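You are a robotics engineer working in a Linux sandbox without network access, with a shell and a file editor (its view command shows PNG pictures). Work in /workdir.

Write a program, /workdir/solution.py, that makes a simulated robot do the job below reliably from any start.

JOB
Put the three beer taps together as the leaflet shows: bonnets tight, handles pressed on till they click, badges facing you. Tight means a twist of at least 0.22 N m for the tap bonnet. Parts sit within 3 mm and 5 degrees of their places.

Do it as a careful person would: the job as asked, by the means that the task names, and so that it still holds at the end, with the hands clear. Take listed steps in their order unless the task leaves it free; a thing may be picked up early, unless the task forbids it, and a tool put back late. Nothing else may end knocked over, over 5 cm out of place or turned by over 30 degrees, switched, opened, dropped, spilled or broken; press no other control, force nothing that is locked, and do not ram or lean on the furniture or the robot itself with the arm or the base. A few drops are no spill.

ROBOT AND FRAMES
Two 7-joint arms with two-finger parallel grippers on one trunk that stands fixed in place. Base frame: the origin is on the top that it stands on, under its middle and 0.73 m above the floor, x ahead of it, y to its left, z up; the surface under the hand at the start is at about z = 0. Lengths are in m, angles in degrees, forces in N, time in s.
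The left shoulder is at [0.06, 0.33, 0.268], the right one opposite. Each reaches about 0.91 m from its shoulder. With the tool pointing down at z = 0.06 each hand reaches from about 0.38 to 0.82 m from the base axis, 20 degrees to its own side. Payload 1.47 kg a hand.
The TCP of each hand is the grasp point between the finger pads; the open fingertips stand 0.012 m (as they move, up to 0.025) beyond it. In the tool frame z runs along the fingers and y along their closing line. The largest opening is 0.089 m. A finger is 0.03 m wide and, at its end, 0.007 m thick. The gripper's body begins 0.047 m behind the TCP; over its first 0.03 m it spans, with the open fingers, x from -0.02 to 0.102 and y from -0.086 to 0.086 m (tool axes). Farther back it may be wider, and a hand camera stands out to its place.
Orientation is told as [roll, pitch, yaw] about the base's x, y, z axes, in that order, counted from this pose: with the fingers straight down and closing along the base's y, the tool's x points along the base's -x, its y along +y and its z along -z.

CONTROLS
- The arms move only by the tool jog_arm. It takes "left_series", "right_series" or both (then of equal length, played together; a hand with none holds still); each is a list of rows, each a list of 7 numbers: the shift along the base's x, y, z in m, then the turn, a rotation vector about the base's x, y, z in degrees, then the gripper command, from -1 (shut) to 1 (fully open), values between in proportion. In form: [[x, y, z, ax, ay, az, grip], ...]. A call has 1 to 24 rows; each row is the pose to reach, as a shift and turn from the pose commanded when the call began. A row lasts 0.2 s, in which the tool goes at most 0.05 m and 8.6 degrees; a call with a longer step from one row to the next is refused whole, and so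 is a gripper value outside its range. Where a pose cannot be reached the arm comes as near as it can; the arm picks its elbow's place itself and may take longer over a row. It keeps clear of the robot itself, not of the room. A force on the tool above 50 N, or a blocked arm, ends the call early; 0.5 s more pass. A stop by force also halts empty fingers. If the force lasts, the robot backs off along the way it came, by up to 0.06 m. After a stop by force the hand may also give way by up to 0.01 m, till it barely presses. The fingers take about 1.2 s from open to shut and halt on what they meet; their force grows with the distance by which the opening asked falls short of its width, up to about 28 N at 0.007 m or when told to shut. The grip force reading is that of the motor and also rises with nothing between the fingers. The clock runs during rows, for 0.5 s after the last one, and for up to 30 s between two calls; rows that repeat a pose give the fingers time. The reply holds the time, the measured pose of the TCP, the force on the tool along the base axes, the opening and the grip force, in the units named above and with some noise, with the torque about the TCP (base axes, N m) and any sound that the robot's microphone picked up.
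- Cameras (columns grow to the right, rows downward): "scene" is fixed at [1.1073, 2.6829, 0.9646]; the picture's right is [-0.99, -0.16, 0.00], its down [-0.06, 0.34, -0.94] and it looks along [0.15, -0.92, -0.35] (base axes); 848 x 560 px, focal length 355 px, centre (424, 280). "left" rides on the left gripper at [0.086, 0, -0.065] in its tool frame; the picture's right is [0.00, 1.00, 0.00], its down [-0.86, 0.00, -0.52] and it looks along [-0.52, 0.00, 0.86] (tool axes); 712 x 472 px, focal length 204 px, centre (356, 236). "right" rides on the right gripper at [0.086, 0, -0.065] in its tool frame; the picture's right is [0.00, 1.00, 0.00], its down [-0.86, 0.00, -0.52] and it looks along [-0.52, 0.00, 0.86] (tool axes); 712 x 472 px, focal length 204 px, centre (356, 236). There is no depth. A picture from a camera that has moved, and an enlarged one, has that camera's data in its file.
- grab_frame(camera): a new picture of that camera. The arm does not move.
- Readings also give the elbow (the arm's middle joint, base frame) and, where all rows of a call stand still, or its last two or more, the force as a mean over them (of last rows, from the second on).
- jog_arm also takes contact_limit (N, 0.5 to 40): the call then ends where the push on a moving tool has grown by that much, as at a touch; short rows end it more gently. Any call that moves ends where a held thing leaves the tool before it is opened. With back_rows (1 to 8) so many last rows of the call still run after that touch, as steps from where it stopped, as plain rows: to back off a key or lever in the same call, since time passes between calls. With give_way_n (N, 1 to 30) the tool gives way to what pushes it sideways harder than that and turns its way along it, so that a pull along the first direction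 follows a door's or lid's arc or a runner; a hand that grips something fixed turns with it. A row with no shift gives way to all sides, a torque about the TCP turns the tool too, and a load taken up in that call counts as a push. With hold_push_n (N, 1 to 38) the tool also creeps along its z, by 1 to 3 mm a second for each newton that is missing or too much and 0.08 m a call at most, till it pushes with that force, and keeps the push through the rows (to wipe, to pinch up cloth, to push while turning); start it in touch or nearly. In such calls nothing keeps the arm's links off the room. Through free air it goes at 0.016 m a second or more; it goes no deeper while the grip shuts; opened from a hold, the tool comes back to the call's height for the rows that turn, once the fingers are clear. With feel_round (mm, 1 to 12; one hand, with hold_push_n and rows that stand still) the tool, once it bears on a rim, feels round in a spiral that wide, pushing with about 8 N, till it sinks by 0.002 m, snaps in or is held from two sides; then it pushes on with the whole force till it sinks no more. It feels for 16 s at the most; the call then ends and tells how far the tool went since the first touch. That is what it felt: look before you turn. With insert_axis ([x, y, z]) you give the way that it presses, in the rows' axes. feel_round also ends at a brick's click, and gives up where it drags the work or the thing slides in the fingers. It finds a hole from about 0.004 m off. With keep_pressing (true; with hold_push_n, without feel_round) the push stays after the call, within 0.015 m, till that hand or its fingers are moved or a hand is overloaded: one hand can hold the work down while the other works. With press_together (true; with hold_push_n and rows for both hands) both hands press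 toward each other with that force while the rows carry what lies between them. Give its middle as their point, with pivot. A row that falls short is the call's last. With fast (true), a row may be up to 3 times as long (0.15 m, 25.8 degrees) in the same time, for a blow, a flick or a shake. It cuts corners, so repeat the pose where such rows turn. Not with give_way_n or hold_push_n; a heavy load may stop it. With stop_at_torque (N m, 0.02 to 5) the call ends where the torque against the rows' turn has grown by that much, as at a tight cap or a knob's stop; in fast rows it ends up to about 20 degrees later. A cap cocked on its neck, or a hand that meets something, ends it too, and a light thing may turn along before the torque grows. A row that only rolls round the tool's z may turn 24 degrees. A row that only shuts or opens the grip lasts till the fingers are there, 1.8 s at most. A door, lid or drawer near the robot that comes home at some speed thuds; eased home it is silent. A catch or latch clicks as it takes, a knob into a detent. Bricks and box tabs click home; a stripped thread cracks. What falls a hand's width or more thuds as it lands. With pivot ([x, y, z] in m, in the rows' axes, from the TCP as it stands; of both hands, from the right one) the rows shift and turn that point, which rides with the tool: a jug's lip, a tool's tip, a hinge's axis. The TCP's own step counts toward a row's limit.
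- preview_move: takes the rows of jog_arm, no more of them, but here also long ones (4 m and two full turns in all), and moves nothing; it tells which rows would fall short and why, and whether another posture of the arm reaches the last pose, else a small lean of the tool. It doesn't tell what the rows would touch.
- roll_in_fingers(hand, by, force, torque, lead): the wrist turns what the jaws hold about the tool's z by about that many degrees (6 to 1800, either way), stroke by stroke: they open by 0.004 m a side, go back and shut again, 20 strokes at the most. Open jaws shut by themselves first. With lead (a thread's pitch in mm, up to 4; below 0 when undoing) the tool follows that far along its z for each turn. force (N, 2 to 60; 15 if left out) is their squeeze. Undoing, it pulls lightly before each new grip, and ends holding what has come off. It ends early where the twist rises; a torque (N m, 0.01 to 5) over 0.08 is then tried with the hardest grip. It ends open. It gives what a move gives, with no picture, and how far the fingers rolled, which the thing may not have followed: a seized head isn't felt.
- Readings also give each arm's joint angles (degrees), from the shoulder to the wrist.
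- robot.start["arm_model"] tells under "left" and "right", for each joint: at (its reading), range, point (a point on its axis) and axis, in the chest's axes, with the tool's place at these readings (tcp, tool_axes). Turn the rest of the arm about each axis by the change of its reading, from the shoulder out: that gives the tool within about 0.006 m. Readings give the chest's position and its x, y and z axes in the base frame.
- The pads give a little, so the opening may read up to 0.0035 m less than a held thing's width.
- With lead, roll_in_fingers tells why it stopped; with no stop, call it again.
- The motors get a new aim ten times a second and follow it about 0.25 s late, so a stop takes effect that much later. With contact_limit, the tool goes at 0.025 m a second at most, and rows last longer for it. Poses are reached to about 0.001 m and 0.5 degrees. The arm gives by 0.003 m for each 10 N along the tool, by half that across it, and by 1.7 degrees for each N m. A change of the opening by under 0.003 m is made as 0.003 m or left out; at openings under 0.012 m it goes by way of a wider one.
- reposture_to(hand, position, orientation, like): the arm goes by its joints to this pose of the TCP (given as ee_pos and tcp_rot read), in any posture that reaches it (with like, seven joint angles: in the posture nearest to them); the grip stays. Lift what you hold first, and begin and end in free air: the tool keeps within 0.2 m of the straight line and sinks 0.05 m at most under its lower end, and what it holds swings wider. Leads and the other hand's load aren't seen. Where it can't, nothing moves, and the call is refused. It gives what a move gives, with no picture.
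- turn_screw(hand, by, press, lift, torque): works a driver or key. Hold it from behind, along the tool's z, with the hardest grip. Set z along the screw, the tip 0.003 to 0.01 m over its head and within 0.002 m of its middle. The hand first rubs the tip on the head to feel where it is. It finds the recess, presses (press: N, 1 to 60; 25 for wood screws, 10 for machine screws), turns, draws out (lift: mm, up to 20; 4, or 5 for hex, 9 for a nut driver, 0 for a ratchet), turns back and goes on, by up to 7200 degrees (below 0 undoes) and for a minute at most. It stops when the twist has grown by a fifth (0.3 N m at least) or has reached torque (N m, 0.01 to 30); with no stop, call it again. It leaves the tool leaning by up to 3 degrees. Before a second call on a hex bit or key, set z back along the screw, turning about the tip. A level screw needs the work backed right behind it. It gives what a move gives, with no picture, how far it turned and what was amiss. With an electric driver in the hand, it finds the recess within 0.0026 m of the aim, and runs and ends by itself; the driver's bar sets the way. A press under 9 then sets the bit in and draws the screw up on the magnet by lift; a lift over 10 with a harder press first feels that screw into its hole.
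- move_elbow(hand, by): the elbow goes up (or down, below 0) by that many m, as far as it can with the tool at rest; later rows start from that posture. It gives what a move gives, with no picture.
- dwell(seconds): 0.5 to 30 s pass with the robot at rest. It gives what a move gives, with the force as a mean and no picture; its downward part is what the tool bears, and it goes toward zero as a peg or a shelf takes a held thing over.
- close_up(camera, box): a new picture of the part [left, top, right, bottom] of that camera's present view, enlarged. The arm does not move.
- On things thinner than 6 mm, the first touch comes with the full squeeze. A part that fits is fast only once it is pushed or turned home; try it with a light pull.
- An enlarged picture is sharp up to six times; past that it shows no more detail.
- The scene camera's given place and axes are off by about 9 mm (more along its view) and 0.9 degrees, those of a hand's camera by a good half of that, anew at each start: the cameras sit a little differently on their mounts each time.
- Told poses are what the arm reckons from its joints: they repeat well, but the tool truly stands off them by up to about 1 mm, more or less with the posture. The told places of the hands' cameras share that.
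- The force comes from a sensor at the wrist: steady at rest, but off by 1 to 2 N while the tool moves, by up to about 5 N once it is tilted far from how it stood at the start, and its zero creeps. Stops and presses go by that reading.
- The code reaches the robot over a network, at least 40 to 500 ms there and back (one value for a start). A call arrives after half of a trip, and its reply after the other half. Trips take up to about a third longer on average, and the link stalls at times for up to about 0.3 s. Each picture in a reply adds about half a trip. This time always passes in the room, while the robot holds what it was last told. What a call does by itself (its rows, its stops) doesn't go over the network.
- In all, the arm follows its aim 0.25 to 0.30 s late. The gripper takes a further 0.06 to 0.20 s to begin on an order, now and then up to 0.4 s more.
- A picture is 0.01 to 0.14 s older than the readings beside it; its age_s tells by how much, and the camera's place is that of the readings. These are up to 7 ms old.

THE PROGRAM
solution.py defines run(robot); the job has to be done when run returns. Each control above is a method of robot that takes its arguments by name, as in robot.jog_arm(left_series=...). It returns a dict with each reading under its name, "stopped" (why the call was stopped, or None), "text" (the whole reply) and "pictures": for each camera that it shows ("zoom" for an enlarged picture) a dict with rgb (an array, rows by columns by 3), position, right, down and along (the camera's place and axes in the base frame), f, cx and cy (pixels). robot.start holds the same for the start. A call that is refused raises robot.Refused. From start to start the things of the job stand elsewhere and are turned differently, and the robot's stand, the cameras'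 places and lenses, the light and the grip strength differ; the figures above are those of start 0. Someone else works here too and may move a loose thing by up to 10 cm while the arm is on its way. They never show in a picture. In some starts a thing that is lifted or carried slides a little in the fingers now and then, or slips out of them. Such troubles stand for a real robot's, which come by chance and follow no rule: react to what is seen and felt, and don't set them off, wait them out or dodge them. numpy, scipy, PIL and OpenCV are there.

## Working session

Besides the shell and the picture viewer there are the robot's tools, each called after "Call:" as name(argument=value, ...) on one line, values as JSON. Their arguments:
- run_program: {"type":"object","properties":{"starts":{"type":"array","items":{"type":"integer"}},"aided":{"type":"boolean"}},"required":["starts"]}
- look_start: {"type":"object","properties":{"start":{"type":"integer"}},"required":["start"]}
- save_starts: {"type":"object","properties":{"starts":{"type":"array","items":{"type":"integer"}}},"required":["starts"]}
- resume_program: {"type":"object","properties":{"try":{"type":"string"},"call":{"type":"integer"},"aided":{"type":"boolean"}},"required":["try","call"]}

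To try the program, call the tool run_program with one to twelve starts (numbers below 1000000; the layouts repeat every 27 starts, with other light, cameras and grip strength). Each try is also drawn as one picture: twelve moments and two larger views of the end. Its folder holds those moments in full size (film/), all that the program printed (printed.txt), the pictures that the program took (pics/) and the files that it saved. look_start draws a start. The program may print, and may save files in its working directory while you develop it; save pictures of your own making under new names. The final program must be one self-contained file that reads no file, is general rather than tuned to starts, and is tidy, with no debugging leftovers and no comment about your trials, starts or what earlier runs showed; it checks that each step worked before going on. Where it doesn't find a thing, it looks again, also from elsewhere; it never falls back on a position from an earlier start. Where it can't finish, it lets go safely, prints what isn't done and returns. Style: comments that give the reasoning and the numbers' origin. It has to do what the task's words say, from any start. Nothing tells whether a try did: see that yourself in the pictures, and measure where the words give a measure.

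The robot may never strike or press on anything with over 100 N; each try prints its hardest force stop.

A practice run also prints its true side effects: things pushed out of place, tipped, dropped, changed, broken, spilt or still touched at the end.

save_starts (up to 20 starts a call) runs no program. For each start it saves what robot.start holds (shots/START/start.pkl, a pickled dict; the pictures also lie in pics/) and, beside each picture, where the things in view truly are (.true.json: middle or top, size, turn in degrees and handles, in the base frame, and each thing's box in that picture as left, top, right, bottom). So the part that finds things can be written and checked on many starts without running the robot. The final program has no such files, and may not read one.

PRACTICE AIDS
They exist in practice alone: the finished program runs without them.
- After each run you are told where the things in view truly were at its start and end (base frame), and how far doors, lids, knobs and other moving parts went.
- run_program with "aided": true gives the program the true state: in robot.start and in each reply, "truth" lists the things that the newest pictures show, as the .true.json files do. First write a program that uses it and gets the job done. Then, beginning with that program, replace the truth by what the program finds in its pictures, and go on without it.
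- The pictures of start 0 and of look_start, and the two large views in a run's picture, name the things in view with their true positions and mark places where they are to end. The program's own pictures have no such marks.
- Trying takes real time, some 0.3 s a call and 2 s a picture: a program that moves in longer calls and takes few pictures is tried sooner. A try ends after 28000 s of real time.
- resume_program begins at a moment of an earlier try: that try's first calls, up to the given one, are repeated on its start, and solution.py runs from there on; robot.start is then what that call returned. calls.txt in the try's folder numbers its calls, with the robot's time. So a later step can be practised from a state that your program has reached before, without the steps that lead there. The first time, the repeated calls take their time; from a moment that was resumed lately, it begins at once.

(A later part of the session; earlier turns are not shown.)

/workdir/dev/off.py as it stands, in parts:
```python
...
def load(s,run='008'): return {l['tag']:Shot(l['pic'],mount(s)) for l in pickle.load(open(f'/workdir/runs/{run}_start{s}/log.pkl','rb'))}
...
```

```bash
cd /workdir; cat dev/src/7_job.py
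```

```text
# ------------------------------------------------------------------------------------------------
# The job
# ------------------------------------------------------------------------------------------------

# Middle and half size of the counter within the left arm's reach, where the font and the parts
# must be, and of the wider stretch over which a part that falls may roll.
WORK_AREA = (0.3, 0.62), (0.19, 0.46)
COUNTER = (0.28, 0.56), (0.22, 0.56)

# Views (x, y, z, yaw, lean) over the work area from above all that stands there. They differ in
# yaw as much as in place, which the calibration needs. The second lot is for a second try.
VIEWS = ([(0.33, 0.72, 0.33, -10, 0), (0.3, 0.55, 0.3, -90, 0), (0.3, 0.4, 0.27, -170, 12),
          (0.4, 0.35, 0.3, -180, 0), (0.4, 0.6, 0.3, -180, 15), (0.27, 0.64, 0.3, -180, -10),
          (0.4, 0.8, 0.3, -180, 0), (0.27, 0.88, 0.27, -180, 0), (0.3, 0.8, 0.3, -240, 0)],
         [(0.3, 0.75, 0.28, -150, 0), (0.3, 0.62, 0.28, -210, 0), (0.33, 0.5, 0.28, -150, 0)])

FULL_PUSH = 39  # push fits take up to about 35 N; at 50 N the arm stops by itself
TIGHT = 0.3     # N m: the 0.22 asked for, with room for the error of the reading


class Tap:
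    def __init__(self, name, rim, socket):
        self.name, self.rim, self.socket = name, rim, socket
        self.stem = rim + STEM_TOP * UP
        self.colour = None

    def mouth(self, kind):
        """Where the foot of a part of this kind first meets the tap."""
        return {'piston': self.rim, 'badge': self.socket.place}.get(kind, self.stem)

    def part(self, kind):
        """The part of this kind as it sits when it is home."""
        foot = np.r_[self.mouth(kind)[:2], self.rim[2] + FITS[kind].seat]
        colour = self.colour if kind in ('handle', 'badge') else None
        return Part(kind, colour, Pose(foot, self.socket.axes))


class Job:
    def __init__(self, robot):
        self.hand = Hand(robot)
        self.space = Space(self.hand)
        self.taps, self.done = [], set()
        self.front = 0.0        # the yaw that has the camera in front of the font
        self.views = []         # the wide views: stances, with the pictures first taken from them
        self.latest = []        # the newest pictures from these stances
        self.gone = []          # parts as they stood in those first pictures
        self.missing = False    # a part has gone astray and is yet to be searched for
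        self.taken_at = None    # the grasp with which the held part was taken

    # ---- the first look ----

    def calibrate(self, shots):
        self.hand.mount = find_mount(shots)
        print('mount', self.hand.mount.place * 1000, turn_between(np.eye(3), self.hand.mount.axes))  #dbg
        for shot in shots:
            shot.correct(self.hand.mount)

    def survey(self):
        """Calibrate the camera, and find the font, the parts and the taps' colours."""
        hand = self.hand
        for views in VIEWS:
            for *place, yaw, lean in views:
                hand.untwist()
                hand.go(Stance(place, yaw, lean), 0.045)
                self.views.append((hand.stance, hand.look()))
            self.latest = [shot for _, shot in self.views]
            self.calibrate(self.latest)
            font = find_font(self.latest, *WORK_AREA)
            if font:
                break
        else:
            raise Trouble('the font was not found')
        self.space.fixed = font_surface(font)
        self.front = wrapped(heading(font.axes[:, 0]) - 180, outward(font.place))
        self.take_stock(self.latest + self.measure_taps(font), *WORK_AREA, [BOARD])
        self.space.fixed = np.vstack([self.space.fixed, *map(stand_surface, self.space.loose)])
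        grid = level_grid(*COUNTER, BOARD, 0.003)
        self.space.edges = grid[flat_edges(self.latest, grid)]
        self.read_leaflet(font)

    def measure_taps(self, font):
        """Measure rims and sockets from close by; gives the wide pictures taken on the way."""
        hand = self.hand
        near, wide = [], []
        # The same yaws as in placing, so that what is left of the camera's error is the same too.
        for x, y, z, swing, lean in ((-0.03, 0.05, 0.2, -60, 0), (-0.02, 0.06, 0.2, 0, 0),
                                     (-0.02, -0.06, 0.2, 0, 0), (0.08, 0, 0.2, 0, 20),
                                     (-0.03, -0.05, 0.22, 90, 0), (-0.1, 0, 0.23, 90, 0)):
            self.space.travel(Stance(font.outer([x, y, z]), self.front + swing, lean))
            near.append((swing, hand.look(font.outer([-SOCKET_BACK / 2, 0, RIM]), 0.11)))
            if swing == 0:
                wide.append(hand.look())
        self.calibrate(self.latest + wide + [shot for _, shot in near])
        for name, y in (('left', -PITCH), ('middle', 0), ('right', PITCH)):
            rim, _ = refined([shot for swing, shot in near if swing == 0], 'rim',
                             font @ Pose([0, y, RIM]))
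            socket = Pose(rim.place + font.axes @ [-SOCKET_BACK, 0, SOCKET_TOP - RIM], font.axes)
            socket, _ = refined([shot for swing, shot in near if swing >= 0], 'socket', socket, FINE)
            print('tap', rim.place * 1000, socket.place * 1000)  #dbg
            self.taps.append(Tap(name, rim.place, Pose(socket.place, font.axes)))
        return wide

    def read_leaflet(self, font):
        for x, y, lean in ((-0.07, 0.06, 15), (-0.08, 0.13, 10), (-0.04, 0, 25), (-0.06, -0.05, 15)):
            with contextlib.suppress(Trouble):
                self.space.travel(Stance(font.outer([x, y, 0.24]), self.front, lean))
                shot = self.hand.look(font.outer([-0.17, y + 0.02, 0.07]), 0.1)
                colours = read_colours(shot, font)
                print('colours', colours)  #dbg
                if colours:
                    for tap, colour in zip(self.taps, colours):
                        tap.colour = colour
                    return

    def take_stock(self, shots, middle, half, floors):
        """Replace what was known of the upright parts in an area by what the pictures show."""
        def within(parts):
            return [part for part in parts
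                    if not part.fallen() and (abs(part.pose.place[:2] - middle) < half).all()]

        for kind in FITS:
            for colour in COLOURS if kind in ('handle', 'badge') else [None]:
                old = within(self.stock(kind, colour))
                new = within(find_parts(shots, kind, colour, middle, half, floors))
                # While one is unaccounted for, those that were not seen again are kept clear of.
                stale = [part for part in old if len(new) >= len(old)
                         or any(norm(part.middle() - other.middle()) < 0.012 for other in new)]
                self.space.loose = [part for part in self.space.loose if part not in stale] + new
        print('stock', len(self.space.loose), [(p.kind[:3], *map(int, p.pose.place * 1000), int(p.pose.tilt())) for p in within(self.space.loose)])  #dbg

    # ---- finding a part ----

    def stock(self, kind, colour):
        return [part for part in self.space.loose if (part.kind, part.colour) == (kind, colour)]

    def scan(self, middle):
        """Take stock anew within 0.13 m of a point: a thing may have been moved by 0.1 m."""
        target, shots = np.r_[middle[:2], 0.03], []
        for swing, side in ((40, 0.06), (0, 0), (-40, -0.06)):
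            self.space.travel(self.space.viewpoint(target, outward(target) + swing, 0, 0.26, side))
            shots.append(self.hand.look(target, 0.19))
        self.take_stock(shots, target[:2], (0.13, 0.13), (0, BOARD))

    def identify(self, kind, colour, spot):
        """Look closely for a part that rests in any way at a spot; gives it and its support."""
        shots = self.space.look_round(spot, 0.035 + 0.5 * SHAPES[kind].height)
        if len(shots) < 2:
            return None, 0.0
        known = [part.middle() for part in self.space.loose if part.kind == kind]
        pose, support = find_fallen(shots, kind, spot, known)
        part = Part(kind, colour, pose)
        # Steel mirrors what is round it, so its colour tells nothing.
        hue, inside = colour or MATERIALS[kind], (part.surface() + part.middle()) / 2
        coloured = 1.0 if hue == 'grey' else filled(shots, hue, inside).mean()
        print('identify', kind, spot * 1000, part.middle() * 1000, 'tilt %.0f head %.0f support %.2f colour %.2f' % (pose.tilt(), heading(pose.axes[:, 2]), support, coloured), len(shots))  #dbg
        DEV(self, 'identify', part, (shots, spot))  #dbg
        new = all(norm(other.middle() - part.middle()) > 0.012 for other in self.space.loose)
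        return part, support * (new and coloured > 0.15)

    def likely_spots(self, colour):
        """Where a stray part was last known, then where the counter has changed since the start."""
        hints = [part.middle() for part in self.space.unsure]
        yield from hints
        self.space.set_opening(FULL_OPENING)
        self.latest = []
        for stance, _ in self.views:
            self.space.travel(stance)
            self.latest.append(self.hand.look())
        grid = level_grid(*COUNTER, 0.014, 0.002)
        first = [shot for _, shot in self.views]
        known = [part.surface() for part in self.gone + self.space.mounted]
        DEV(self, 'search', None, (first, self.latest, known))  #dbg
        for spot, _ in peaks(grid, stray_scores(first, self.latest, grid, known, colour), 0.04, 7):
            print('   spot', spot * 1000, '%.1f' % _)  #dbg
            if all(norm((spot - hint)[:2]) > 0.012 for hint in hints):
                yield spot

    def search(self, kind, colour):
        """Look for a stray part till it is found for sure; else take the best that was seen."""
        best, least = None, 0.46
        for spot in self.likely_spots(colour or MATERIALS[kind]):
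            part, support = self.identify(kind, colour, spot)
            if support > least:
                best, least = part, support
            if support > SURE_SUPPORT:
                break
        self.space.loose += [best] * (best is not None)
        self.missing, self.space.unsure = False, []

    def locate(self, kind, colour):
        """A loose part of this kind, stood up if need be and measured from close by, or None."""
        areas = [(x, y) for x in (0.28, 0.4) for y in (0.33, 0.87, 0.6)]
        searched, stuck = False, []
        for _ in range(16):
            known = self.stock(kind, colour)
            within_reach = [part for part in known if part not in stuck]
            if self.missing or not (known or searched):
                self.search(kind, colour)
                searched = True
            elif within_reach:
                # A fallen part first; else the furthest, which leaves room for the near ones.
                part = max(within_reach,
                           key=lambda p: (p.fallen(), norm(p.pose.place[:2] - SHOULDER[:2])))
                if part.fallen() or not standing_grasps(self.space, part):
                    stuck += [part] * (not self.turn_over(part))
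                elif not self.measure(part):
                    self.space.loose.remove(part)
                    self.space.unsure = [part]
                    self.gone.append(part)
                    self.scan(part.pose.place)
                    self.missing = len(self.stock(kind, colour)) < len(known)
                    self.space.unsure *= self.missing
                elif not part.fallen():
                    return part
            elif areas and not known:
                self.scan(areas.pop(0))
        return None

    def measure(self, part):
        """Measure an upright part from the side from which it is taken; False if it has gone."""
        grasp = standing_grasps(self.space, part)[0]
        shots = self.space.stereo(part.middle(), part.extent() + 0.008, grasp.yaw, grasp.lean)
        upright = Pose(part.pose.place, turn(heading(part.pose.axes[:, 0]) * UP))
        pose, support = in_stand(shots, part.kind, upright, ROUGH)
        print('located', part.kind, part.colour, pose.place * 1000, 'moved', (pose.place - part.pose.place) * 1000, 'tilt %.0f' % pose.tilt(), '%.2f' % support)  #dbg
        if support < LEAST_SUPPORT or norm(pose.place - part.pose.place) > 0.008:
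            return False
        part.pose = pose
        if part.kind == 'bonnet':
            # From further off, one that is upside down looks much the same.
            flipped = refined(shots, 'bonnet', pose @ Pose(part.shape.height * UP, FINGERS_DOWN))
            print('   flipped %.2f' % flipped[1])  #dbg
            part.pose = flipped[0] if flipped[1] > support else pose
        return True

    def shows_print(self, pose, swing):
        """Look at the x side of an upright badge, from swing degrees off its axis."""
        middle = pose.outer(SHAPES['badge'].middle * UP)
        yaw = wrapped(heading(pose.axes[:, 0]) + 180 + swing, outward(middle))
        self.space.travel(self.space.viewpoint(middle, yaw, 20, 0.17))
        return printed(self.hand.look(middle, 0.045), pose)

    def find_front(self, badge):
        """Turn a badge's frame so that its x is the way that the print faces."""
        back = badge.pose @ Pose(np.zeros(3), turn(180 * UP))
        for pose, swing in ((badge.pose, 0), (back, 50), (badge.pose, 40), (back, -50)):
            with contextlib.suppress(Trouble):
                if self.shows_print(pose, swing):
                    badge.pose = pose
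                    return
        raise Trouble('the print on the badge was not seen')

    # ---- taking and setting down ----

    def take(self, part, way, opening):
        """Close the fingers on a loose part."""
        hand, space, grasp = self.hand, self.space, way.grasp
        above = grasp.shifted(way.out)
        space.set_opening(opening)
        space.travel(above)
        # Someone may have moved it since it was measured.
        pose, support = fit_edges([hand.look(part.middle(), part.extent())], part.shape,
                                  lambda x: part.pose.shifted([*x, 0]), [0.002] * 2,
                                  (0.003, 0.0015, 0.001))
        print('last look', part.kind, (pose.place - part.pose.place) * 1000, '%.2f' % support)  #dbg
        if support < 0.25 or norm(pose.place - part.pose.place) > 0.004:
            raise Trouble(f'the {part.kind} is no longer where it was')
        if hand.move(grasp.shifted(0.002 * UP), contact_limit=4):
            print('touch', hand.pose.place - grasp.place, hand.push())  #dbg
            space.felt += [hand.pose.outer([x, y * (opening + 0.007), fingertip(opening)])
                           for x in (-0.012, 0, 0.012) for y in (-0.5, 0.5)]
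            hand.go(above, 0.01)
            raise Trouble(f'the fingers met something on their way to the {part.kind}')
        hand.settle(grasp)
        held = squared_up(part, hand.pose, way.pinch)
        # The rubber seal gets less than the full squeeze, so that it stays round.
< truncated lines 279-391 >
...ong which the fingers close.
        pivot = held.pose.outer(0.058 * UP) if held.kind == 'piston' else held.middle()

        def posed(x):
            swing = turn([0, x[3], 0])
            return tool @ Pose(pivot + swing @ (held.pose.place - pivot) + x[:3],
                               swing @ held.pose.axes)

        pose, support = fit_edges([shot], held.shape, posed, [0.001, 0.0005, 0.002, 2],
                                  (0.003, 0.0015, 0.001, 0.0007))
        print('held', held.kind, 'shift', (tool.inner(pose.place) - held.pose.place) * 1000, '%.2f' % support, hand.width)  #dbg
        if support > 0.6:
            held.pose = tool.inverse() @ pose

    def placing(self, foot):
        """The stance that stands the held part upright with its foot at this place."""
        held = self.space.held
        # A badge is held with its print on the tool's y side, which is to face the front.
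        yaw = self.front + 90 * (held.kind == 'badge')
        lean = upright_lean(held.pose)
        return Stance(foot - Stance(foot, yaw, lean).axes @ held.pose.place, yaw, lean)

    def insert(self, mouth, seat):
        """Lower the held part into or over a mouth, on toward its seat while it goes freely."""
        hand, space = self.hand, self.space

        def entered():
            # On a rim the part reads up to 2 mm too deep, by the error of its hold.
            return mouth[2] - (hand.pose @ space.held.pose).place[2] > 0.003

        for spiral in (3, 5, 7):
            # High enough for a part that has slid down by a centimetre or two.
            space.travel(self.placing(mouth + 0.024 * UP))
            # The soft outlines of a handle and a badge tell less than the touch does.
            if space.held.kind not in ('handle', 'badge'):
                self.measure_hold()
            DEV(self, 'held', space.held)  #dbg
            hand.settle(self.placing(mouth + 0.021 * UP))
            hand.tare()
            hand.move(self.placing(seat), contact_limit=3.5)
            print('down', space.held.kind, 'depth %.1f of %.1f' % ((mouth[2] - (hand.pose @ space.held.pose).place[2]) * 1000, (mouth[2] - seat[2]) * 1000), hand.push())  #dbg
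            if not entered():
                # A chamfer leads it in under a little more push.
                hand.press(self.placing(mouth - 0.005 * UP).place[2], 8)
            if not entered():
                hand.ease_off()
                hand.feel_round(spiral)
                print('FELT', (hand.pose.place - self.placing(mouth).place) * 1000, hand.push(), hand.reply['stopped'] is None)  #dbg
            if entered():
                return
            hand.move(hand.stance.shifted(0.02 * UP))
        raise Trouble(f'the {space.held.kind} did not go on')

    def place(self, tap, part):
        """Put the held part on its tap, push it home and let go."""
        hand, kind = self.hand, part.kind
        self.insert(tap.mouth(kind), part.pose.place)
        home = self.placing(part.pose.place).place[2]
        if kind == 'bonnet':
            hand.press(home, 5)  # onto the start of its thread
        elif kind == 'handle':
            hand.press(home - 0.006, FULL_PUSH)
        elif kind == 'piston':
            hand.press(home - 0.003, FULL_PUSH, home + 0.002)
        else:
            hand.press(home - 0.003, 20, home + 0.0015)
        print('seated at', (hand.pose.place - self.placing(part.pose.place).place) * 1000, hand.push(), hand.clicks)  #dbg
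        hand.ease_off()
        self.space.held = None
        self.space.mounted.append(part)
        hand.grip(FITS[kind].opening)

    def rise(self, tap, part):
        """Go straight up till the fingertips are 0.02 m above the tap."""
        hand = self.hand
        top = max(tap.stem[2], part.surface()[:, 2].max())
        hand.go(hand.stance.shifted(max(top + 0.045 - hand.pose.place[2], 0) * UP), 0.015)

    def lower_onto(self, tap, part, stance, opening):
        """Bring the empty fingers straight down to a stance at a tap, or till they touch."""
        hand = self.hand
        self.space.set_opening(opening)
        top = max(tap.stem[2], part.surface()[:, 2].max())
        above = stance.shifted((top + 0.05 - stance.place[2]) * UP)
        self.space.travel(above)
        hand.settle(above)
        hand.tare()
        return hand.move(stance, contact_limit=4)

    def screw(self, tap, undo=0):
        """Screw a bonnet tight, in strokes of the wrist; the open fingers are round it already.

        With undo it is first backed off by that many strokes, to start its thread afresh.
        """
        hand, fit = self.hand, FITS['bonnet']
        # Joint 7 is then as far from its one end at a stroke's start as from the other at its end.
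        start = Stance(tap.rim + 0.022 * UP, outward(tap.rim) + 80)
        end = Stance(start.place, start.yaw - 170)
        turned, snug = 0, False
        # The thread takes three turns, or seven strokes.
        for stroke in range(-undo, 14):
            hand.go(end if stroke < 0 else start)
            hand.tare()
            rest = hand.twist
            hand.grip(0)
            if abs(hand.width - fit.width) > 0.003:
                hand.grip(fit.opening)
                return False
            if stroke < 0:
                hand.jog(end.path_to(start.shifted(0.001 * UP), 1, 15))
            elif snug:
                # In small steps from a fresh grip, since the twist now rises 0.04 N m a degree.
                while hand.twist - rest < TIGHT and hand.stance.yaw > start.yaw - 40:
                    hand.jog([Stance(start.place, hand.stance.yaw - 2)])
                print('twist %.2f' % (hand.twist - rest), turned, start.yaw - hand.stance.yaw)  #dbg
                snug = hand.twist - rest >= TIGHT
                if snug:
                    hand.ease_off()
                    hand.grip(fit.opening)
                    return True
            else:
                # A light push till the thread has taken; then the hand just follows its pitch.
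                if turned < 300:
                    hand.press(start.place[2] - 0.006, 5)
                else:
                    hand.jog([start.shifted(-0.0012 * UP)])
                # A stop takes 0.25 s to act, so the last turn is made slowly.
                rows = hand.stance.path_to(Stance(hand.stance.place, end.yaw), 1,
                                           23 if turned < 800 else 9)
                snug = bool(hand.jog(rows, stop_at_torque=0.18))
                turned += start.yaw - hand.stance.yaw
            hand.ease_off()
            hand.grip(fit.opening)
        return False

    def inspect(self, tap, part):
        """Look at a part on its tap; gives its pose, or None if it is not there."""
        kind, home = part.kind, part.pose
        if kind == 'piston':
            kind, home = 'stem', Pose(tap.rim + STEM_TOP * UP)
        starts = [(rise, 0) for rise in (0, 0.005, 0.01, 0.016, 0.024)]
        # A badge can lean by 4 degrees in its slot.
        starts += [(0, -3.5), (0, 3.5)] * (kind == 'badge')
        for swing, lean in ((0, 0), (-30, 15)):
            if kind in ('handle', 'badge'):
                yaw = self.front + (90 + swing) * (kind == 'badge') + swing * (kind == 'handle')
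                shots = self.space.stereo(part.middle() + 0.01 * UP, 0.055, yaw, lean, 0.18)
            else:
                shots = self.space.stereo(tap.stem - 0.02 * UP, 0.04, self.front + swing, lean, 0.17)
            pose, support = max((leaning(shots, kind, home.shifted(rise * UP), tilt)
                                 for rise, tilt in starts), key=lambda fit: fit[1])
            print('check', kind, (pose.place - home.place) * 1000, 'tilt %.1f' % pose.tilt(), '%.2f' % support)  #dbg
            DEV(self, 'check', part, (shots, tap))  #dbg
            if support > LEAST_SUPPORT:
                if part.kind not in ('handle', 'badge'):
                    # The stem moves a little as the parts go on; the next is aimed at it afresh.
                    stem, support = refined(shots, 'stem', pose if kind == 'stem' else Pose(tap.stem))
                    if support > 0.6:
                        tap.stem = stem.place
                return Pose(part.pose.place + pose.place - home.place, pose.axes)
        return None

    def push_home(self, tap, part, proud):
        """Press a part that stands proud with the fingertips; they straddle the stem if need be."""
        hand = self.hand
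        opening = 0.013 if part.kind in ('seal', 'collar') else 0.0
        top = part.pose.outer((part.shape.height + fingertip(opening)) * UP)
        raised = Part(part.kind, part.colour, part.pose.shifted(max(proud, 0) * UP))
        self.lower_onto(tap, raised, Stance(top, self.front + 90 * (part.kind == 'badge')), opening)
        hand.press(top[2] - 0.004, FULL_PUSH)
        print('pushed home', (hand.pose.place - top) * 1000, hand.push(), hand.clicks)  #dbg

    def straighten(self, tap, badge):
        """Take a leaning badge again, stand it on its foot, and let go gently."""
        hand, fit = self.hand, FITS['badge']
        grasp = Stance(badge.pose.outer((fit.grip_height + fingertip(fit.width)) * UP),
                       self.front + 90)
        if not self.lower_onto(tap, badge, grasp, fit.opening):
            hand.grip(0)
            hand.press(grasp.place[2] - 0.003, 6)
            hand.ease_off()
            hand.grip(0.013)
            hand.grip(fit.opening)

    def put_right(self, tap, part, seen):
        """Deal with a part that is on its tap but not yet home; gives whether it is now fast."""
        proud = seen.place[2] - part.pose.place[2]
        if part.kind == 'bonnet':
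            grasp = Stance(tap.rim + 0.022 * UP, outward(tap.rim))
            if self.lower_onto(tap, part, grasp, FITS['bonnet'].opening):
                return False
            # One that sticks high up is cocked on its thread.
            return self.screw(tap, undo=3 * bool(proud > 0.002))
        if part.kind == 'badge' and proud < 0.002:
            self.straighten(tap, part)
        else:
            self.push_home(tap, part, proud)
        return True

    def regroup(self, part):
        """After trouble: let go of what is not held for sure, and get clear of the work."""
        hand, space = self.hand, self.space
        if space.held and hand.lost_hold():
            foot = (hand.pose @ space.held.pose).place
            space.held = None
            if norm((foot - part.pose.place)[:2]) < 0.012:
                space.mounted.append(part)  # it may have dropped into its place: look there first
            else:
                # Just lifted, it mostly drops back to where it stood, which shows as no change.
                near = norm((foot - self.gone[-1].middle())[:2]) < 0.06
                self.missing, space.unsure = True, self.gone[-1:] * near
        if not space.held:
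            hand.grip(min(max(hand.opening, hand.width + 0.014), FULL_OPENING))
        hand.move(hand.stance.shifted(np.clip(0.27 - hand.pose.place[2], 0, 0.04) * UP),
                  contact_limit=8)

    def mount(self, kind, tap):
        """Put one part on a tap and see that it is home; gives whether it is."""
        hand, space, part = self.hand, self.space, tap.part(kind)
        # What was left astray at the tap before stays in the way, and may do for this one.
        space.loose += space.unsure
        self.missing, space.unsure, space.felt = False, [], []
        fast, mended = False, 0
        for _ in range(9):
            try:
                print('=====', kind, tap.name, hand.reply['time'])  #dbg
                DEV(self, 'mount', part, tap)  #dbg
                if part not in space.mounted:
                    if not (space.held or self.pick(kind, part.colour)):
                        return False
                    clicks = hand.clicks
                    self.place(tap, part)
                    fast = self.screw(tap) if kind == 'bonnet' else (
                        kind != 'handle' or hand.clicks > clicks)
                    self.rise(tap, part)
                seen = self.inspect(tap, part)
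                if seen is None:
                    space.mounted.remove(part)
                    self.missing = True
                    continue
                # The job allows 3 mm and 5 degrees. The first look leaves a millimetre for its
                # own error; what has been put right once need only be within the limits.
                off = norm(seen.outer(part.shape.height / 2 * UP) - part.middle())
                proud = seen.place[2] - part.pose.place[2]
                if fast and (off < 0.003 and seen.tilt() < 4.5 if mended or kind == 'bonnet'
                             else proud < 0.002 and seen.tilt() < 2):
                    return kind != 'badge' or any(self.shows_print(seen, s) for s in (35, -35))
                if mended == 3:
                    return False
                mended += 1
                fast = self.put_right(tap, part, seen)
                self.rise(tap, part)
            except Trouble as trouble:
                print(f'{kind} of the {tap.name} tap: {trouble}')
                DEV(self, 'trouble', part)  #dbg
                self.regroup(part)
        return False

    # ---- the whole ----

    def put_back(self):
        """Return a part that could not be put on to where it was taken from."""
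        if self.space.held:
            self.space.loose.append(self.set_down(self.taken_at))

    def work(self):
        self.survey()
        for before, kind in zip([None, *FITS], FITS):
            for tap in self.taps:
                if before and (before, tap.name) not in self.done:
                    continue
                if kind in ('handle', 'badge') and tap.colour is None:
                    print(f'The leaflet could not be read, so the {tap.name} {kind} is left off.')
                elif self.mount(kind, tap):
                    self.done.add((kind, tap.name))
                self.put_back()

    def finish(self):
        """Leave the hand empty and well above the work."""
        hand = self.hand
        with contextlib.suppress(Trouble, Blocked):
            self.put_back()
        with contextlib.suppress(Trouble, Blocked):
            if self.space.held:
                # There is no way back, so it is let go on whatever is right under it.
                self.let_go(0.0)
            hand.grip(min(max(hand.opening, hand.width + PLAY), FULL_OPENING))
            hand.go(hand.stance.shifted(max(0.32 - hand.pose.place[2], 0) * UP))


def run(robot):
    job = Job(robot)
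    try:
        job.work()
    except (Trouble, Blocked) as trouble:
        print(f'Stopped: {trouble}')
    job.finish()
    undone = [f'{kind} of the {name} tap' for kind in FITS for name in ('left', 'middle', 'right')
              if (kind, name) not in job.done]
    print('Not done: ' + ', '.join(undone) if undone else 'All three taps are put together.')
```

```bash
cd /workdir; python3 - <<'E'
import pickle,numpy as np
np.set_printoptions(precision=1,suppress=True,linewidth=200)
L=[e for e in pickle.load(open('/workdir/runs/032_start39/log.pkl','rb')) if e[0]!='dev']
for i,(n,kw,r) in enumerate(L,1):
    if isinstance(r,dict) and r.get('stopped'):
        print(i,n,r['time'],np.array(r['left_ee_pos'])*1000,r['left_tcp_rot'],r['left_force'],r['left_width'],r['stopped'][:150])
E
ls runs/032_start39 | head -30; ls runs/032_start39/pics | wc -l
```

```text
64 jog_arm 116.7 [259.1 549.9 143. ] [0.0, 0.5, 179.8] [-0.1, 0.5, 0.5] 0.0087 stopped in row 3 (left hand): the force on the tool changed by as much as was asked; the commanded pose now lies on the row's line, as far along as th
96 jog_arm 160.0 [259.1 639.5 168.8] [-0.1, -4.8, -179.9] [0.3, -0.1, -3.3] 0.0087 stopped in row 2 (left hand): the force on the tool changed by as much as was asked; the commanded pose now lies on the row's line, as far along as th
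141 jog_arm 216.7 [259.2 729.8 170.5] [-0.1, -4.8, 179.7] [0.7, 0.6, -0.5] 0.0087 stopped in row 2 (left hand): the force on the tool changed by as much as was asked; the commanded pose now lies on the row's line, as far along as th
185 jog_arm 271.8 [260.4 550.7 175.3] [0.0, 0.0, 179.9] [0.1, 0.1, 0.0] 0.022 stopped in row 2 (left hand): the force on the tool changed by as much as was asked; the commanded pose now lies on the row's line, as far along as th
350 jog_arm 549.2 [261.2 550.9 179.7] [-0.3, 0.1, -180.0] [0.0, 0.4, -0.7] 0.0217 stopped in row 1 (left hand): the force on the tool changed by as much as was asked; the commanded pose now lies on the row's line, as far along as th
363 jog_arm 580.5 [259.3 550.  177.9] [-0.3, 4.2, -179.8] [0.3, 0.3, -0.5] 0.0217 stopped in row 1 (left hand): the force on the tool changed by as much as was asked; the commanded pose now lies on the row's line, as far along as th
397 jog_arm 635.9 [259.7 550.2 147.9] [-0.2, 0.0, -180.0] [-0.3, 0.2, 0.5] 0.0127 stopped in row 2 (left hand): the force on the tool changed by as much as was asked; the commanded pose now lies on the row's line, as far along as th
418 jog_arm 661.2 [259.1 549.4 147.8] [0.1, 0.1, -179.9] [0.0, 0.2, 0.4] 0.0127 stopped in row 2 (left hand): the force on the tool changed by as much as was asked; the commanded pose now lies on the row's line, as far along as th
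440 jog_arm 687.9 [260.2 550.1 147.7] [0.0, 0.0, 179.8] [0.1, 0.1, -0.1] 0.0127 stopped in row 2 (left hand): the force on the tool changed by as much as was asked; the commanded pose now lies on the row's line, as far along as th
450 jog_arm 699.3 [253.8 545.1 162.9] [-0.4, -0.2, -180.0] [0.2, 1.2, -0.9] 0.0131 stopped in row 4 (left hand): the held thing left the tool; the commanded pose is now the measured one
536 jog_arm 834.7 [-12.4 661.3 302.8] [0.8, -36.1, -48.6] [0.4, -0.6, -0.1] 0.0887 stopped in row 6 (left hand): the force on the tool passed its limit at 60 N (the readings are from after the stop); the commanded pose is now the mea
537 jog_arm 836.6 [-21.8 687.3 303.7] [0.9, -36.9, -54.9] [1.7, 0.3, 0.5] 0.0887 stopped in row 3 (left hand): the force on the tool passed its limit at 69 N (the readings are from after the stop); the commanded pose is now the mea
661 jog_arm 1071.3 [260.6 640.  131.5] [-0.2, 1.4, -179.9] [0.4, 0.2, -0.3] 0.0359 stopped in row 3 (left hand): the force on the tool changed by as much as was asked; the commanded pose now lies on the row's line, as far along as th
712 jog_arm 1177.1 [259.8 638.9 127.5] [-0.2, 0.1, -106.9] [0.8, 0.5, -0.5] 0.0348 stopped in row 9 (left hand): the torque grew by the amount asked; the commanded pose is now the measured one
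779 jog_arm 1273.5 [260.2 639.4 201. ] [-0.3, 0.0, -179.8] [0.4, 0.6, 0.3] 0.0239 stopped in row 3 (left hand): the force on the tool changed by as much as was asked; the commanded pose now lies on the row's line, as far along as th
calls.txt
film
film.png
identify252.pkl
identify262.pkl
identify275.pkl
identify285.pkl
identify299.pkl
identify315.pkl
identify329.pkl
identify527.pkl
identify551.pkl
identify566.pkl
identify578.pkl
identify593.pkl
log.pkl
pics
printed.txt
search238.pkl
search514.pkl
solution.py
views.pkl
356
```

```bash
cd /workdir; sed -n 275,395p dev/src/7_job.py
```

```text
            raise Trouble(f'the fingers met something on their way to the {part.kind}')
        hand.settle(grasp)
        held = squared_up(part, hand.pose, way.pinch)
        # The rubber seal gets less than the full squeeze, so that it stays round.
        hand.grip(way.pinch.width - 0.005 if part.kind == 'seal' else 0)
        print('grip', part.kind, 'yaw %.0f lean %.0f' % (grasp.yaw, grasp.lean), hand.width, way.pinch.width, hand.reply['left_grip_force'], hand.force, hand.reply['left_joint angles'])  #dbg
        if abs(hand.width - way.pinch.width) > 0.003:
            hand.grip(opening)
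            hand.go(above, 0.01)
            raise Trouble(f'the fingers did not close on the {part.kind}')
        space.held = held
        space.loose.remove(part)
        self.gone.append(part)
        self.taken_at, hand.holds = grasp, hand.width

    def pick(self, kind, colour):
        """Take a part of this kind, upright; gives whether there was one to be had."""
        hand, fit = self.hand, FITS[kind]
        self.space.set_opening(fit.opening)
        part = self.locate(kind, colour)
        if part is None:
            return False
        if kind == 'badge':
            self.find_front(part)
        # The fingers come down over its foot, and open as much wider as its top leans aside.
        opening = fit.opening + 2 * part.shape.height * np.sin(np.radians(part.pose.tilt()))
        pinch = Pinch(kind == 'badge', fit.width, np.zeros((1, 3)))
        for grasp in standing_grasps(self.space, part)[:8]:
            # The approach starts where the fingertips are 0.018 m short of the part.
            back = fingertip(fit.width) - grasp.inner(part.surface())[:, 2].min() + 0.018
            if hand.reaches([grasp.backed(back), grasp]):
                self.take(part, Way(grasp, pinch, -back * grasp.axes[:, 2]), opening)
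                # Slowly and straight up, till it is off its peg or out of its ring.
                hand.go(grasp.shifted(0.03 * UP), 0.006)
                return True
        raise Trouble(f'the {kind} cannot be reached')

    def let_go(self, lowest):
        """Lower the held part by touch, let go, and draw back; gives the part as it was left."""
        hand, space = self.hand, self.space
        hand.tare()
        hand.move(hand.stance.shifted((lowest - hand.stance.place[2]) * UP), contact_limit=3)
        print('set down', (hand.pose.place[2] - lowest) * 1000, hand.push(), hand.reply['left_joint angles'])  #dbg
        hand.ease_off()
        part = Part(space.held.kind, space.held.colour, hand.pose @ space.held.pose)
        space.held = None
        hand.grip(min(hand.width + PLAY, FULL_OPENING))
        hand.go(hand.stance.backed(0.05), 0.01)
        return part

    def set_down(self, stance):
        self.space.travel(stance.shifted(0.035 * UP))
        return self.let_go(stance.place[2] - 0.004)

    def plain_spots(self, near):
        """Places on the counter or on a board with no edge nearby, the roomy and near ones first."""
        grid = level_grid(*COUNTER, 0, 0.002)
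        plain = ~flat_edges(self.latest, grid)
        room = 0.002 * cv2.distanceTransform(plain.astype(np.uint8), cv2.DIST_L2, 5)
        # Well inside the work area, so that the part stays off the counter's edge and the leaning
        # hand off what else lies about.
        room *= (abs(grid[..., :2] - WORK_AREA[0]) < np.subtract(WORK_AREA[1], (0.07, 0.12))).all(axis=2)
        spots = [spot for spot in peaks(grid, room, 0.025, 120) if spot[1] > 0.02]
        spots.sort(key=lambda spot: norm(spot[0] - near) / 0.2 - min(spot[1], 0.05) / 0.01)
        return [spot for spot, _ in spots]

    def plan_turn(self, part):
        """A way to take a fallen part and the stance at which to set it down, or None."""
        hand, space, spots = self.hand, self.space, self.plain_spots(part.middle())
        known = space.obstacles(but=part)
        likely = np.vstack([known, space.edges])
        # Some of these edges are mere shadows. If they bar all ways, the touch has to tell.
        for way in (way for points in (likely, known) for way in fallen_grasps(part, points)):
            above, held = way.grasp.shifted(way.out), squared_up(part, way.grasp, way.pinch)
            if (hand.reaches([above, way.grasp])
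                    and route(hand.stance, above, space.obstacles(), way.pinch.opening(), None)):
                for stance in itertools.islice(resting_stances(space, held, way, spots, likely), 4):
                    over = stance.shifted(0.035 * UP)
                    if (hand.reaches([over, stance])
                            and route(above, over, known, way.pinch.width, held)):
                        return way, stance
        return None

    def turn_over(self, part):
        """Take a part that has fallen or is hard to get at, and set it down on a plain spot, up to
        a quarter turn nearer upright. Gives whether there was a way to do so."""
        hand, space = self.hand, self.space
        hand.park_other()
        plan = self.plan_turn(part)
        if plan is None:
            print(f'A {part.kind} lies where the fingers cannot get at it.')
            return False
        way, stance = plan
        print('turn over', part.kind, 'tilt %.0f' % part.pose.tilt(), 'yaw %.0f lean %.0f -> %.0f' % (way.grasp.yaw, way.grasp.lean, way.next_lean), way.rounds, way.pinch.width, way.out * 1000, 'to', stance.place * 1000, stance.yaw)  #dbg
        try:
            self.take(part, way, way.pinch.opening())
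            if hand.move(way.grasp.shifted(way.out), contact_limit=10):
                raise Trouble(f'the {part.kind} is caught on something')
            part = self.set_down(stance)
        except Trouble:
            # Held like this it cannot be put on, so it is laid down where the hand is.
            if space.held and not hand.lost_hold():
                part = self.let_go(0.0)
            raise
        finally:
            space.loose = [other for other in space.loose if other is not part]
            self.missing, space.unsure = True, [part]
        return True

    # ---- putting on ----

    def measure_hold(self):
        """Look at the part in the fingers, where it may have slid."""
        hand, held = self.hand, self.space.held
        tool, axis = hand.pose, held.pose.axes[:, 2]
        shot = hand.look(tool.outer(held.middle() - 0.1 * held.shape.height * axis), held.extent())
        # It can only turn about the line along which the fingers close.
        pivot = held.pose.outer(0.058 * UP) if held.kind == 'piston' else held.middle()

        def posed(x):
            swing = turn([0, x[3], 0])
```

```bash
cd /workdir; cat dev/src/0_head.py dev/src/4_hand.py
```

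```text
"""Put the three beer taps together with the left arm, as the leaflet shows.

The hand camera is first calibrated on the scene itself. The font, the loose parts and the
leaflet's colours are then found in its pictures, and the parts go on in the leaflet's order:
pistons, seals, bonnets, collars, handles, badges. Each part is measured from close by before it
is taken, is guided home by force, and is looked at again once the fingers are off it. A part that
has gone from its place or out of the fingers is searched for and, if need be, stood up again.

Lengths are in m, angles in degrees and forces in N. Sizes of the parts and of the font were
measured on them in enlarged pictures; those of the robot come from its description and its
arm_model.
"""
import collections
import contextlib
import copy
import functools
import itertools

import cv2
import numpy as np
from scipy.optimize import least_squares
from scipy.spatial.transform import Rotation


# ------------------------------------------------------------------------------------------------
# Geometry
# ------------------------------------------------------------------------------------------------

UP = np.array([0.0, 0.0, 1.0])


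def turn(vector):
    """Rotation matrix of a rotation vector in degrees."""
    return Rotation.from_rotvec(np.asarray(vector, float), degrees=True).as_matrix()


def turn_between(start, end):
    """Rotation vector in degrees that takes the axes start to the axes end."""
    return Rotation.from_matrix(end @ start.T).as_rotvec(degrees=True)


def unit(v):
    return v / np.maximum(np.linalg.norm(v, axis=-1, keepdims=True), 1e-12)


def norm(v):
    return float(np.linalg.norm(v))


def heading(v):
    """The angle of a vector about the vertical, from the base's x."""
    return float(np.degrees(np.arctan2(v[1], v[0])))


def wrapped(angle, near=0.0):
    """The same angle, within half a turn of another."""
    return (angle - near + 180) % 360 - 180 + near


class Pose:
    """A place and three axes (the columns of a matrix)."""

    def __init__(self, place, axes=np.eye(3)):
        self.place = np.array(place, float)
        self.axes = np.array(axes, float)

    def outer(self, points):
        """Points of this frame, told in the frame around it."""
        return np.asarray(points, float) @ self.axes.T + self.place

    def inner(self, points):
        """Points of the frame around it, told in this frame."""
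        return (np.asarray(points, float) - self.place) @ self.axes

    def __matmul__(self, other):
        return Pose(self.outer(other.place), self.axes @ other.axes)

    def inverse(self):
        return Pose(self.inner(np.zeros(3)), self.axes.T)

    def shifted(self, shift):
        return Pose(self.place + shift, self.axes)

    def tilt(self):
        """The angle of the z axis from the vertical."""
        return float(np.degrees(np.arccos(np.clip(self.axes[2, 2], -1, 1))))


def level_grid(middle, half, height, step):
    """Points of a level grid, rows along x and columns along y."""
    xs, ys = (m + np.arange(-h, h + step / 2, step) for m, h in zip(middle, half))
    return np.stack(np.broadcast_arrays(xs[:, None], ys[None], height), -1)


# ------------------------------------------------------------------------------------------------
# The arm. The font and all parts are within the left arm's reach, so it works alone.
# ------------------------------------------------------------------------------------------------

SHOULDER = np.array([0.06, 0.33, 0.268])
UPPER_ARM, FOREARM, FLANGE = 0.298, 0.351, 0.247  # shoulder to elbow to wrist, and on to the TCP
FULL_OPENING = 0.0889
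FINGERS_DOWN = np.diag([-1.0, 1.0, -1.0])


class Trouble(Exception):
    """A step did not work; it may be tried again."""


class Blocked(Exception):
    """The arm itself met something; going on would only lean on it again."""


class Stance(Pose):
    """A pose of the tool: turned by yaw, with the wrist leant to the camera's side by lean.

    The fingers always close along a level line. yaw is not wrapped, since the wrist cannot turn
    all the way round.
    """

    def __init__(self, place, yaw, lean=0.0):
        super().__init__(place, turn(yaw * UP) @ turn([0, -lean, 0]) @ FINGERS_DOWN)
        self.yaw, self.lean = float(yaw), float(lean)

    def shifted(self, shift):
        return Stance(self.place + shift, self.yaw, self.lean)

    def backed(self, distance):
        """The stance drawn back along the fingers."""
        return self.shifted(-distance * self.axes[:, 2])

    def posture(self):
        """The places of elbow and wrist and the forearm's slope, or None if it is out of reach.

        The arm keeps clear of itself only, and a wall and a window sill are close behind it. So
        its posture is worked out here, with the elbow above the line from shoulder to wrist.
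        """
        tool = self.axes[:, 2]
        flange = self.place - FLANGE * tool - SHOULDER
        if np.hypot(flange[0], flange[1]) < 0.17:
            return None
        forearm = unit(flange * [1, 1, 0])
        for _ in range(5):
            # The wrist's centre is 0.076 m off the tool's axis toward the forearm, so it is found
            # in rounds.
            wrist = flange - 0.076 * unit(forearm - tool * (forearm @ tool))
            reach, out = norm(wrist), unit(wrist * [1, 1, 0])
            if not 0.13 < reach < 0.63:
                return None
            rise = np.arcsin(wrist[2] / reach) + np.arccos(
                (UPPER_ARM ** 2 + reach ** 2 - FOREARM ** 2) / (2 * UPPER_ARM * reach))
            elbow = UPPER_ARM * (np.cos(rise) * out + np.sin(rise) * UP)
            # The forearm's axis points 12.75 degrees below the line from elbow to wrist.
            slope = np.arctan2((wrist - elbow)[2], (wrist - elbow) @ out) - np.radians(12.75)
            forearm = np.cos(slope) * out + np.sin(slope) * UP
        return SHOULDER + elbow, SHOULDER + wrist, slope

    def path_to(self, goal, step, degrees):
        swing = np.hypot(goal.yaw - self.yaw, goal.lean - self.lean)
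        count = int(np.ceil(max(norm(goal.place - self.place) / step, swing / degrees, 1e-6)))
        start, end = ([*s.place, s.yaw, s.lean] for s in (self, goal))
        return [Stance(v[:3], *v[3:]) for v in np.linspace(start, end, count + 1)[1:]]


def outward(place):
    """The yaw at which the camera is on the side away from the shoulder: mid-range for joint 7."""
    return heading(place - SHOULDER) - 180


def comfortable(stance):
    """Whether the arm holds this stance clear of the wall and with its wrist well in range."""
    if stance.posture is None:
        return False
    elbow, wrist, slope = stance.posture
    tool, out = stance.axes[:, 2], unit((wrist - SHOULDER) * [1, 1, 0])
    flange = stance.place - FLANGE * tool
    roll = np.degrees(np.arctan2(tool[1] * out[0] - tool[0] * out[1],
                                 tool @ (np.sin(slope) * out - np.cos(slope) * UP)))
    bend = np.degrees(np.arccos((np.cos(slope) * out + np.sin(slope) * UP) @ tool))
    twist = heading((flange - wrist) @ stance.axes)
    # The elbow and its housing, 0.11 m to its side, stay 0.075 m and more from the wall at
    # x = -0.24. That leaves room for the play of joint 3, which swings the elbow the further the
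    # more the upper arm leans back. Swung far to the right, the shoulder's housing would turn
    # toward the sill.
    clear = (elbow[0] > -0.095 and elbow[0] - 0.11 * out[1] > -0.165
             and (elbow[0] > -0.03 or elbow[2] > 0.485) and heading(out) > -35)
    # With the wrist nearly straight, its joints spin for a small move of the tool.
    return (clear and bend > 15 and abs(roll) < 115 and abs(twist) < 158
            and abs(stance.yaw - outward(flange)) < 158)


def fingertip(opening):
    """How far the fingertips stand beyond the TCP: they swing on links 0.055 m long."""
    return np.sqrt(0.055 ** 2 - (opening / 2 - 0.009) ** 2) - 0.03


@functools.cache
def hand_boxes(opening):
    """Boxes (low corner, high corner) round the hand in the tool frame: three for each finger,
    then the links, the gripper's body as it widens to the wrist, a block on it, and the camera."""
    tip, half = fingertip(opening), opening / 2
    finger = [((-0.015, half, tip - 0.028), (0.015, half + 0.008, tip)),
              ((-0.015, half, tip - 0.047), (0.015, half + 0.016, tip - 0.028)),
              ((-0.012, half, tip - 0.058), (0.012, half + 0.025, tip - 0.04))]
    other = [((a[0], -b[1], a[2]), (b[0], -a[1], b[2])) for a, b in finger]
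    links = 0.056 + 0.35 * opening
    return np.array(finger + other + [
        ((-0.012, -links, -0.08), (0.012, links, max(tip - 0.07, -0.047) - 0.003)),
        ((-0.02, -0.052, -0.077), (0.02, 0.052, -0.047)),
        ((-0.031, -0.052, -0.11), (0.031, 0.052, -0.077)),
        ((-0.046, -0.052, -0.25), (0.046, 0.052, -0.11)),
        ((-0.057, -0.018, -0.112), (-0.02, 0.018, -0.076)),
        ((0.03, -0.018, -0.12), (0.11, 0.018, -0.056))])


def corners(box):
    return np.array(list(itertools.product(*zip(*box))))


def gap(points, boxes):
    """The least distance of any of the points from any of the boxes."""
    boxes = np.asarray(boxes, float)
    outside = np.maximum(boxes[:, None, 0] - points, points - boxes[:, None, 1])
    return float(np.sqrt((np.maximum(outside, 0) ** 2).sum(axis=2).min(initial=1.0)))


class Hand:
    """The left arm with its gripper and camera.

    pose is what the arm reads, stance what it is meant to hold, and aim the pose from which the
    robot counts the next rows.
    """

    def __init__(self, robot):
        self.robot = robot
        self.take(robot.start)
        self.stance = Stance(self.pose.place, wrapped(robot.start['left_tcp_rot'][2], -135))
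        self.aim = self.pose
        self.opening = self.width
        self.holds = 0.0  # the width of what is carried
        self.clicks = 0
        self.zero = self.force
        self.mount = Pose(np.zeros(3))
        first = Shot(robot.start['pictures']['left'], self.mount)
        self.camera = self.pose.inverse() @ first.told
        self.f, self.size = first.f, first.size

    def call(self, control, **arguments):
        try:
            return getattr(self.robot, control)(**arguments)
        except self.robot.Refused as refusal:
            raise Trouble(f'{control} was refused: {refusal}') from None

    def take(self, reply):
        self.reply = reply
        axes = Rotation.from_euler('xyz', reply['left_tcp_rot'], degrees=True).as_matrix()
        self.pose = Pose(reply['left_ee_pos'], axes @ FINGERS_DOWN)
        self.force = np.array(reply['left_force'])
        self.twist = reply['left_moment'][2]
        self.width = reply['left_width']

    def rows(self, stances):
        grip = np.clip(2 * self.opening / FULL_OPENING - 1, -1, 1)
        return [np.r_[s.place - self.aim.place, turn_between(self.aim.axes, s.axes), grip].tolist()
                for s in stances]

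    def lost_hold(self):
        # The pads give by up to 0.0035 m.
        return self.width < self.holds - 0.004

    def jog(self, stances, **options):
        """Go through these stances; gives why the move was stopped, or None."""
        self.take(self.call('jog_arm', left_series=self.rows(stances), **options))
        stopped = self.reply['stopped']
        self.clicks += 'snap' in self.reply['text'] or 'click' in self.reply['text']
        if stopped:
            near = min([self.stance] + stances,
                       key=lambda s: norm(turn_between(s.axes, self.pose.axes)))
            yaw = near.yaw + turn_between(near.axes, self.pose.axes)[2]
            self.stance, self.aim = Stance(self.pose.place, yaw, near.lean), self.pose
        else:
            self.stance = self.aim = stances[-1]
        if 'on something outside' in (stopped or ''):
            raise Blocked(stopped)
        if self.lost_hold():
            raise Trouble('the part left the fingers')
        return stopped

    def move(self, goal, step=0.035, **options):
        """Go straight to a stance; gives why the move was stopped, or None."""
        # Steps stay under a row's 0.05 m and 8.6 degrees; the last row repeats to come to rest.
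        path = self.stance.path_to(goal, step, 7.5)
        for k in range(0, len(path), 20):
            rows = path[k:k + 20]
            stopped = self.jog(rows + rows[-1:], **options)
            if stopped:
                return stopped
        return None

    def go(self, goal, step=0.035):
        """Go straight to a stance through free air."""
        for _ in range(2):
            stopped = self.move(goal, step)
            if stopped:
                raise Trouble(f'the arm was stopped: {stopped}')
            if norm(self.pose.place - goal.place) < 0.004:
                # In free air what is left is the arm's own error; half is made up next time.
                self.aim = Pose((self.aim.place + self.pose.place) / 2,
                                turn(turn_between(goal.axes, self.pose.axes) / 2) @ goal.axes)
                return
            self.stance, self.aim = Stance(self.pose.place, goal.yaw, goal.lean), self.pose
        raise Trouble('the arm fell short of its goal')

    def settle(self, goal):
        """Go to a stance to within 0.3 mm sideways, about the play in the parts' fits."""
        for _ in range(4):
            self.go(goal)
            if norm((self.pose.place - goal.place) * [1, 1, 0.4]) < 0.0003:
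                return

    def tare(self):
        """Count the push from here: the sensor's zero creeps and changes with the lean."""
        self.zero = self.force

    def push(self):
        return self.force - self.zero

    def press(self, lowest, most, home=-1.0):
        """Push straight down till the TCP is at the height lowest, the push reaches most, a click
        is heard, or the tool sinks no further once it is under the height home.

        Sideways it gives way to the push, so that a part is led by its guide and does not jam.
        """
        # The tool is pushed aside by 0.15 mm for each newton; along its axis, with the pads, 0.45.
        axis, clicks = self.pose.place + 0.00015 * self.push(), self.clicks
        for _ in range(40):
            push, height = self.push(), self.pose.place[2]
            if push[2] > most or height < lowest or self.clicks > clicks:
                return
            step = min(0.003, 0.00045 * (most - push[2]) + 0.0005)
            side = (0.6 * (axis - self.pose.place) + 0.0002 * push) * [1, 1, 0]
            stopped = self.jog([self.stance.shifted(side - step * UP)])
            if stopped or (height < home and height - self.pose.place[2] < 0.3 * step):
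                return

    def ease_off(self):
        """Take the spring out of the arm, so that it does not jump when the fingers open."""
        self.jog([Stance(self.pose.place, self.stance.yaw, self.stance.lean)] * 2)

    def feel_round(self, millimetres):
        """Spiral on a rim till the held part sinks in."""
        start = self.stance
        if not self.jog([start], hold_push_n=8, feel_round=millimetres, insert_axis=[0, 0, -1]):
            # Without a stop the arm stays sprung: it aims 0.6 mm a newton beyond where it reads.
            self.stance = Stance(self.pose.place, start.yaw, start.lean)
            self.aim = self.stance.shifted(-0.0006 * self.push())

    def untwist(self):
        """Undo the drift of joints 1 and 3 against each other, which turns the upper arm's
        housings toward the wall. Small steps keep the tool where it is."""
        for _ in range(4):
            joints = np.array(self.reply['left_joint angles'])
            if abs(joints[2]) < 18:
                return
            like = joints + np.clip(joints[2], -22, 22) * np.array([1, 0, -1, 0, 0, 0, 0])
            self.aim = self.pose
            self.take(self.call('reposture_to', hand='left', position=self.reply['left_ee_pos'],
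                                orientation=self.reply['left_tcp_rot'], like=like.tolist()))

    def reaches(self, stances):
        return 'fall short' not in self.call('preview_move', left_series=self.rows(stances))['text']

    def grip(self, opening):
        self.opening, self.holds = opening, 0.0
        self.jog([self.stance] * 2)

    def park_other(self):
        """Draw the right hand back to its own side, at its height, out of the left wrist's way."""
        shift = -0.15 - self.reply['right_ee_pos'][1]
        if shift < -0.01:
            rows = [[0, float(y), 0, 0, 0, 0, 1] for y in np.linspace(0, shift, 12)]
            self.take(self.call('jog_arm', right_series=rows))

    def look(self, at=None, extent=None):
        """A picture; if a point is given, enlarged to what lies within extent of it."""
        if at is None:
            picture = self.call('grab_frame', camera='left')['pictures']['left']
        else:
            inner = (self.pose @ self.camera @ self.mount).inner(at)
            zoom = np.clip(self.size[1] / 2 * norm(inner) / (self.f * extent), 1.2, 6)
            half = self.size / 2 / zoom
            middle = np.clip(self.size / 2 + self.f * inner[:2] / inner[2], half, self.size - half)
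            box = [int(round(v)) for v in (*(middle - half), *(middle + half))]
            picture = self.call('close_up', camera='left', box=box)['pictures']['zoom']
        fingers = [self.pose.outer(corners(box)) for box in hand_boxes(self.width)[:6]]
        return Shot(picture, self.mount, fingers)
```

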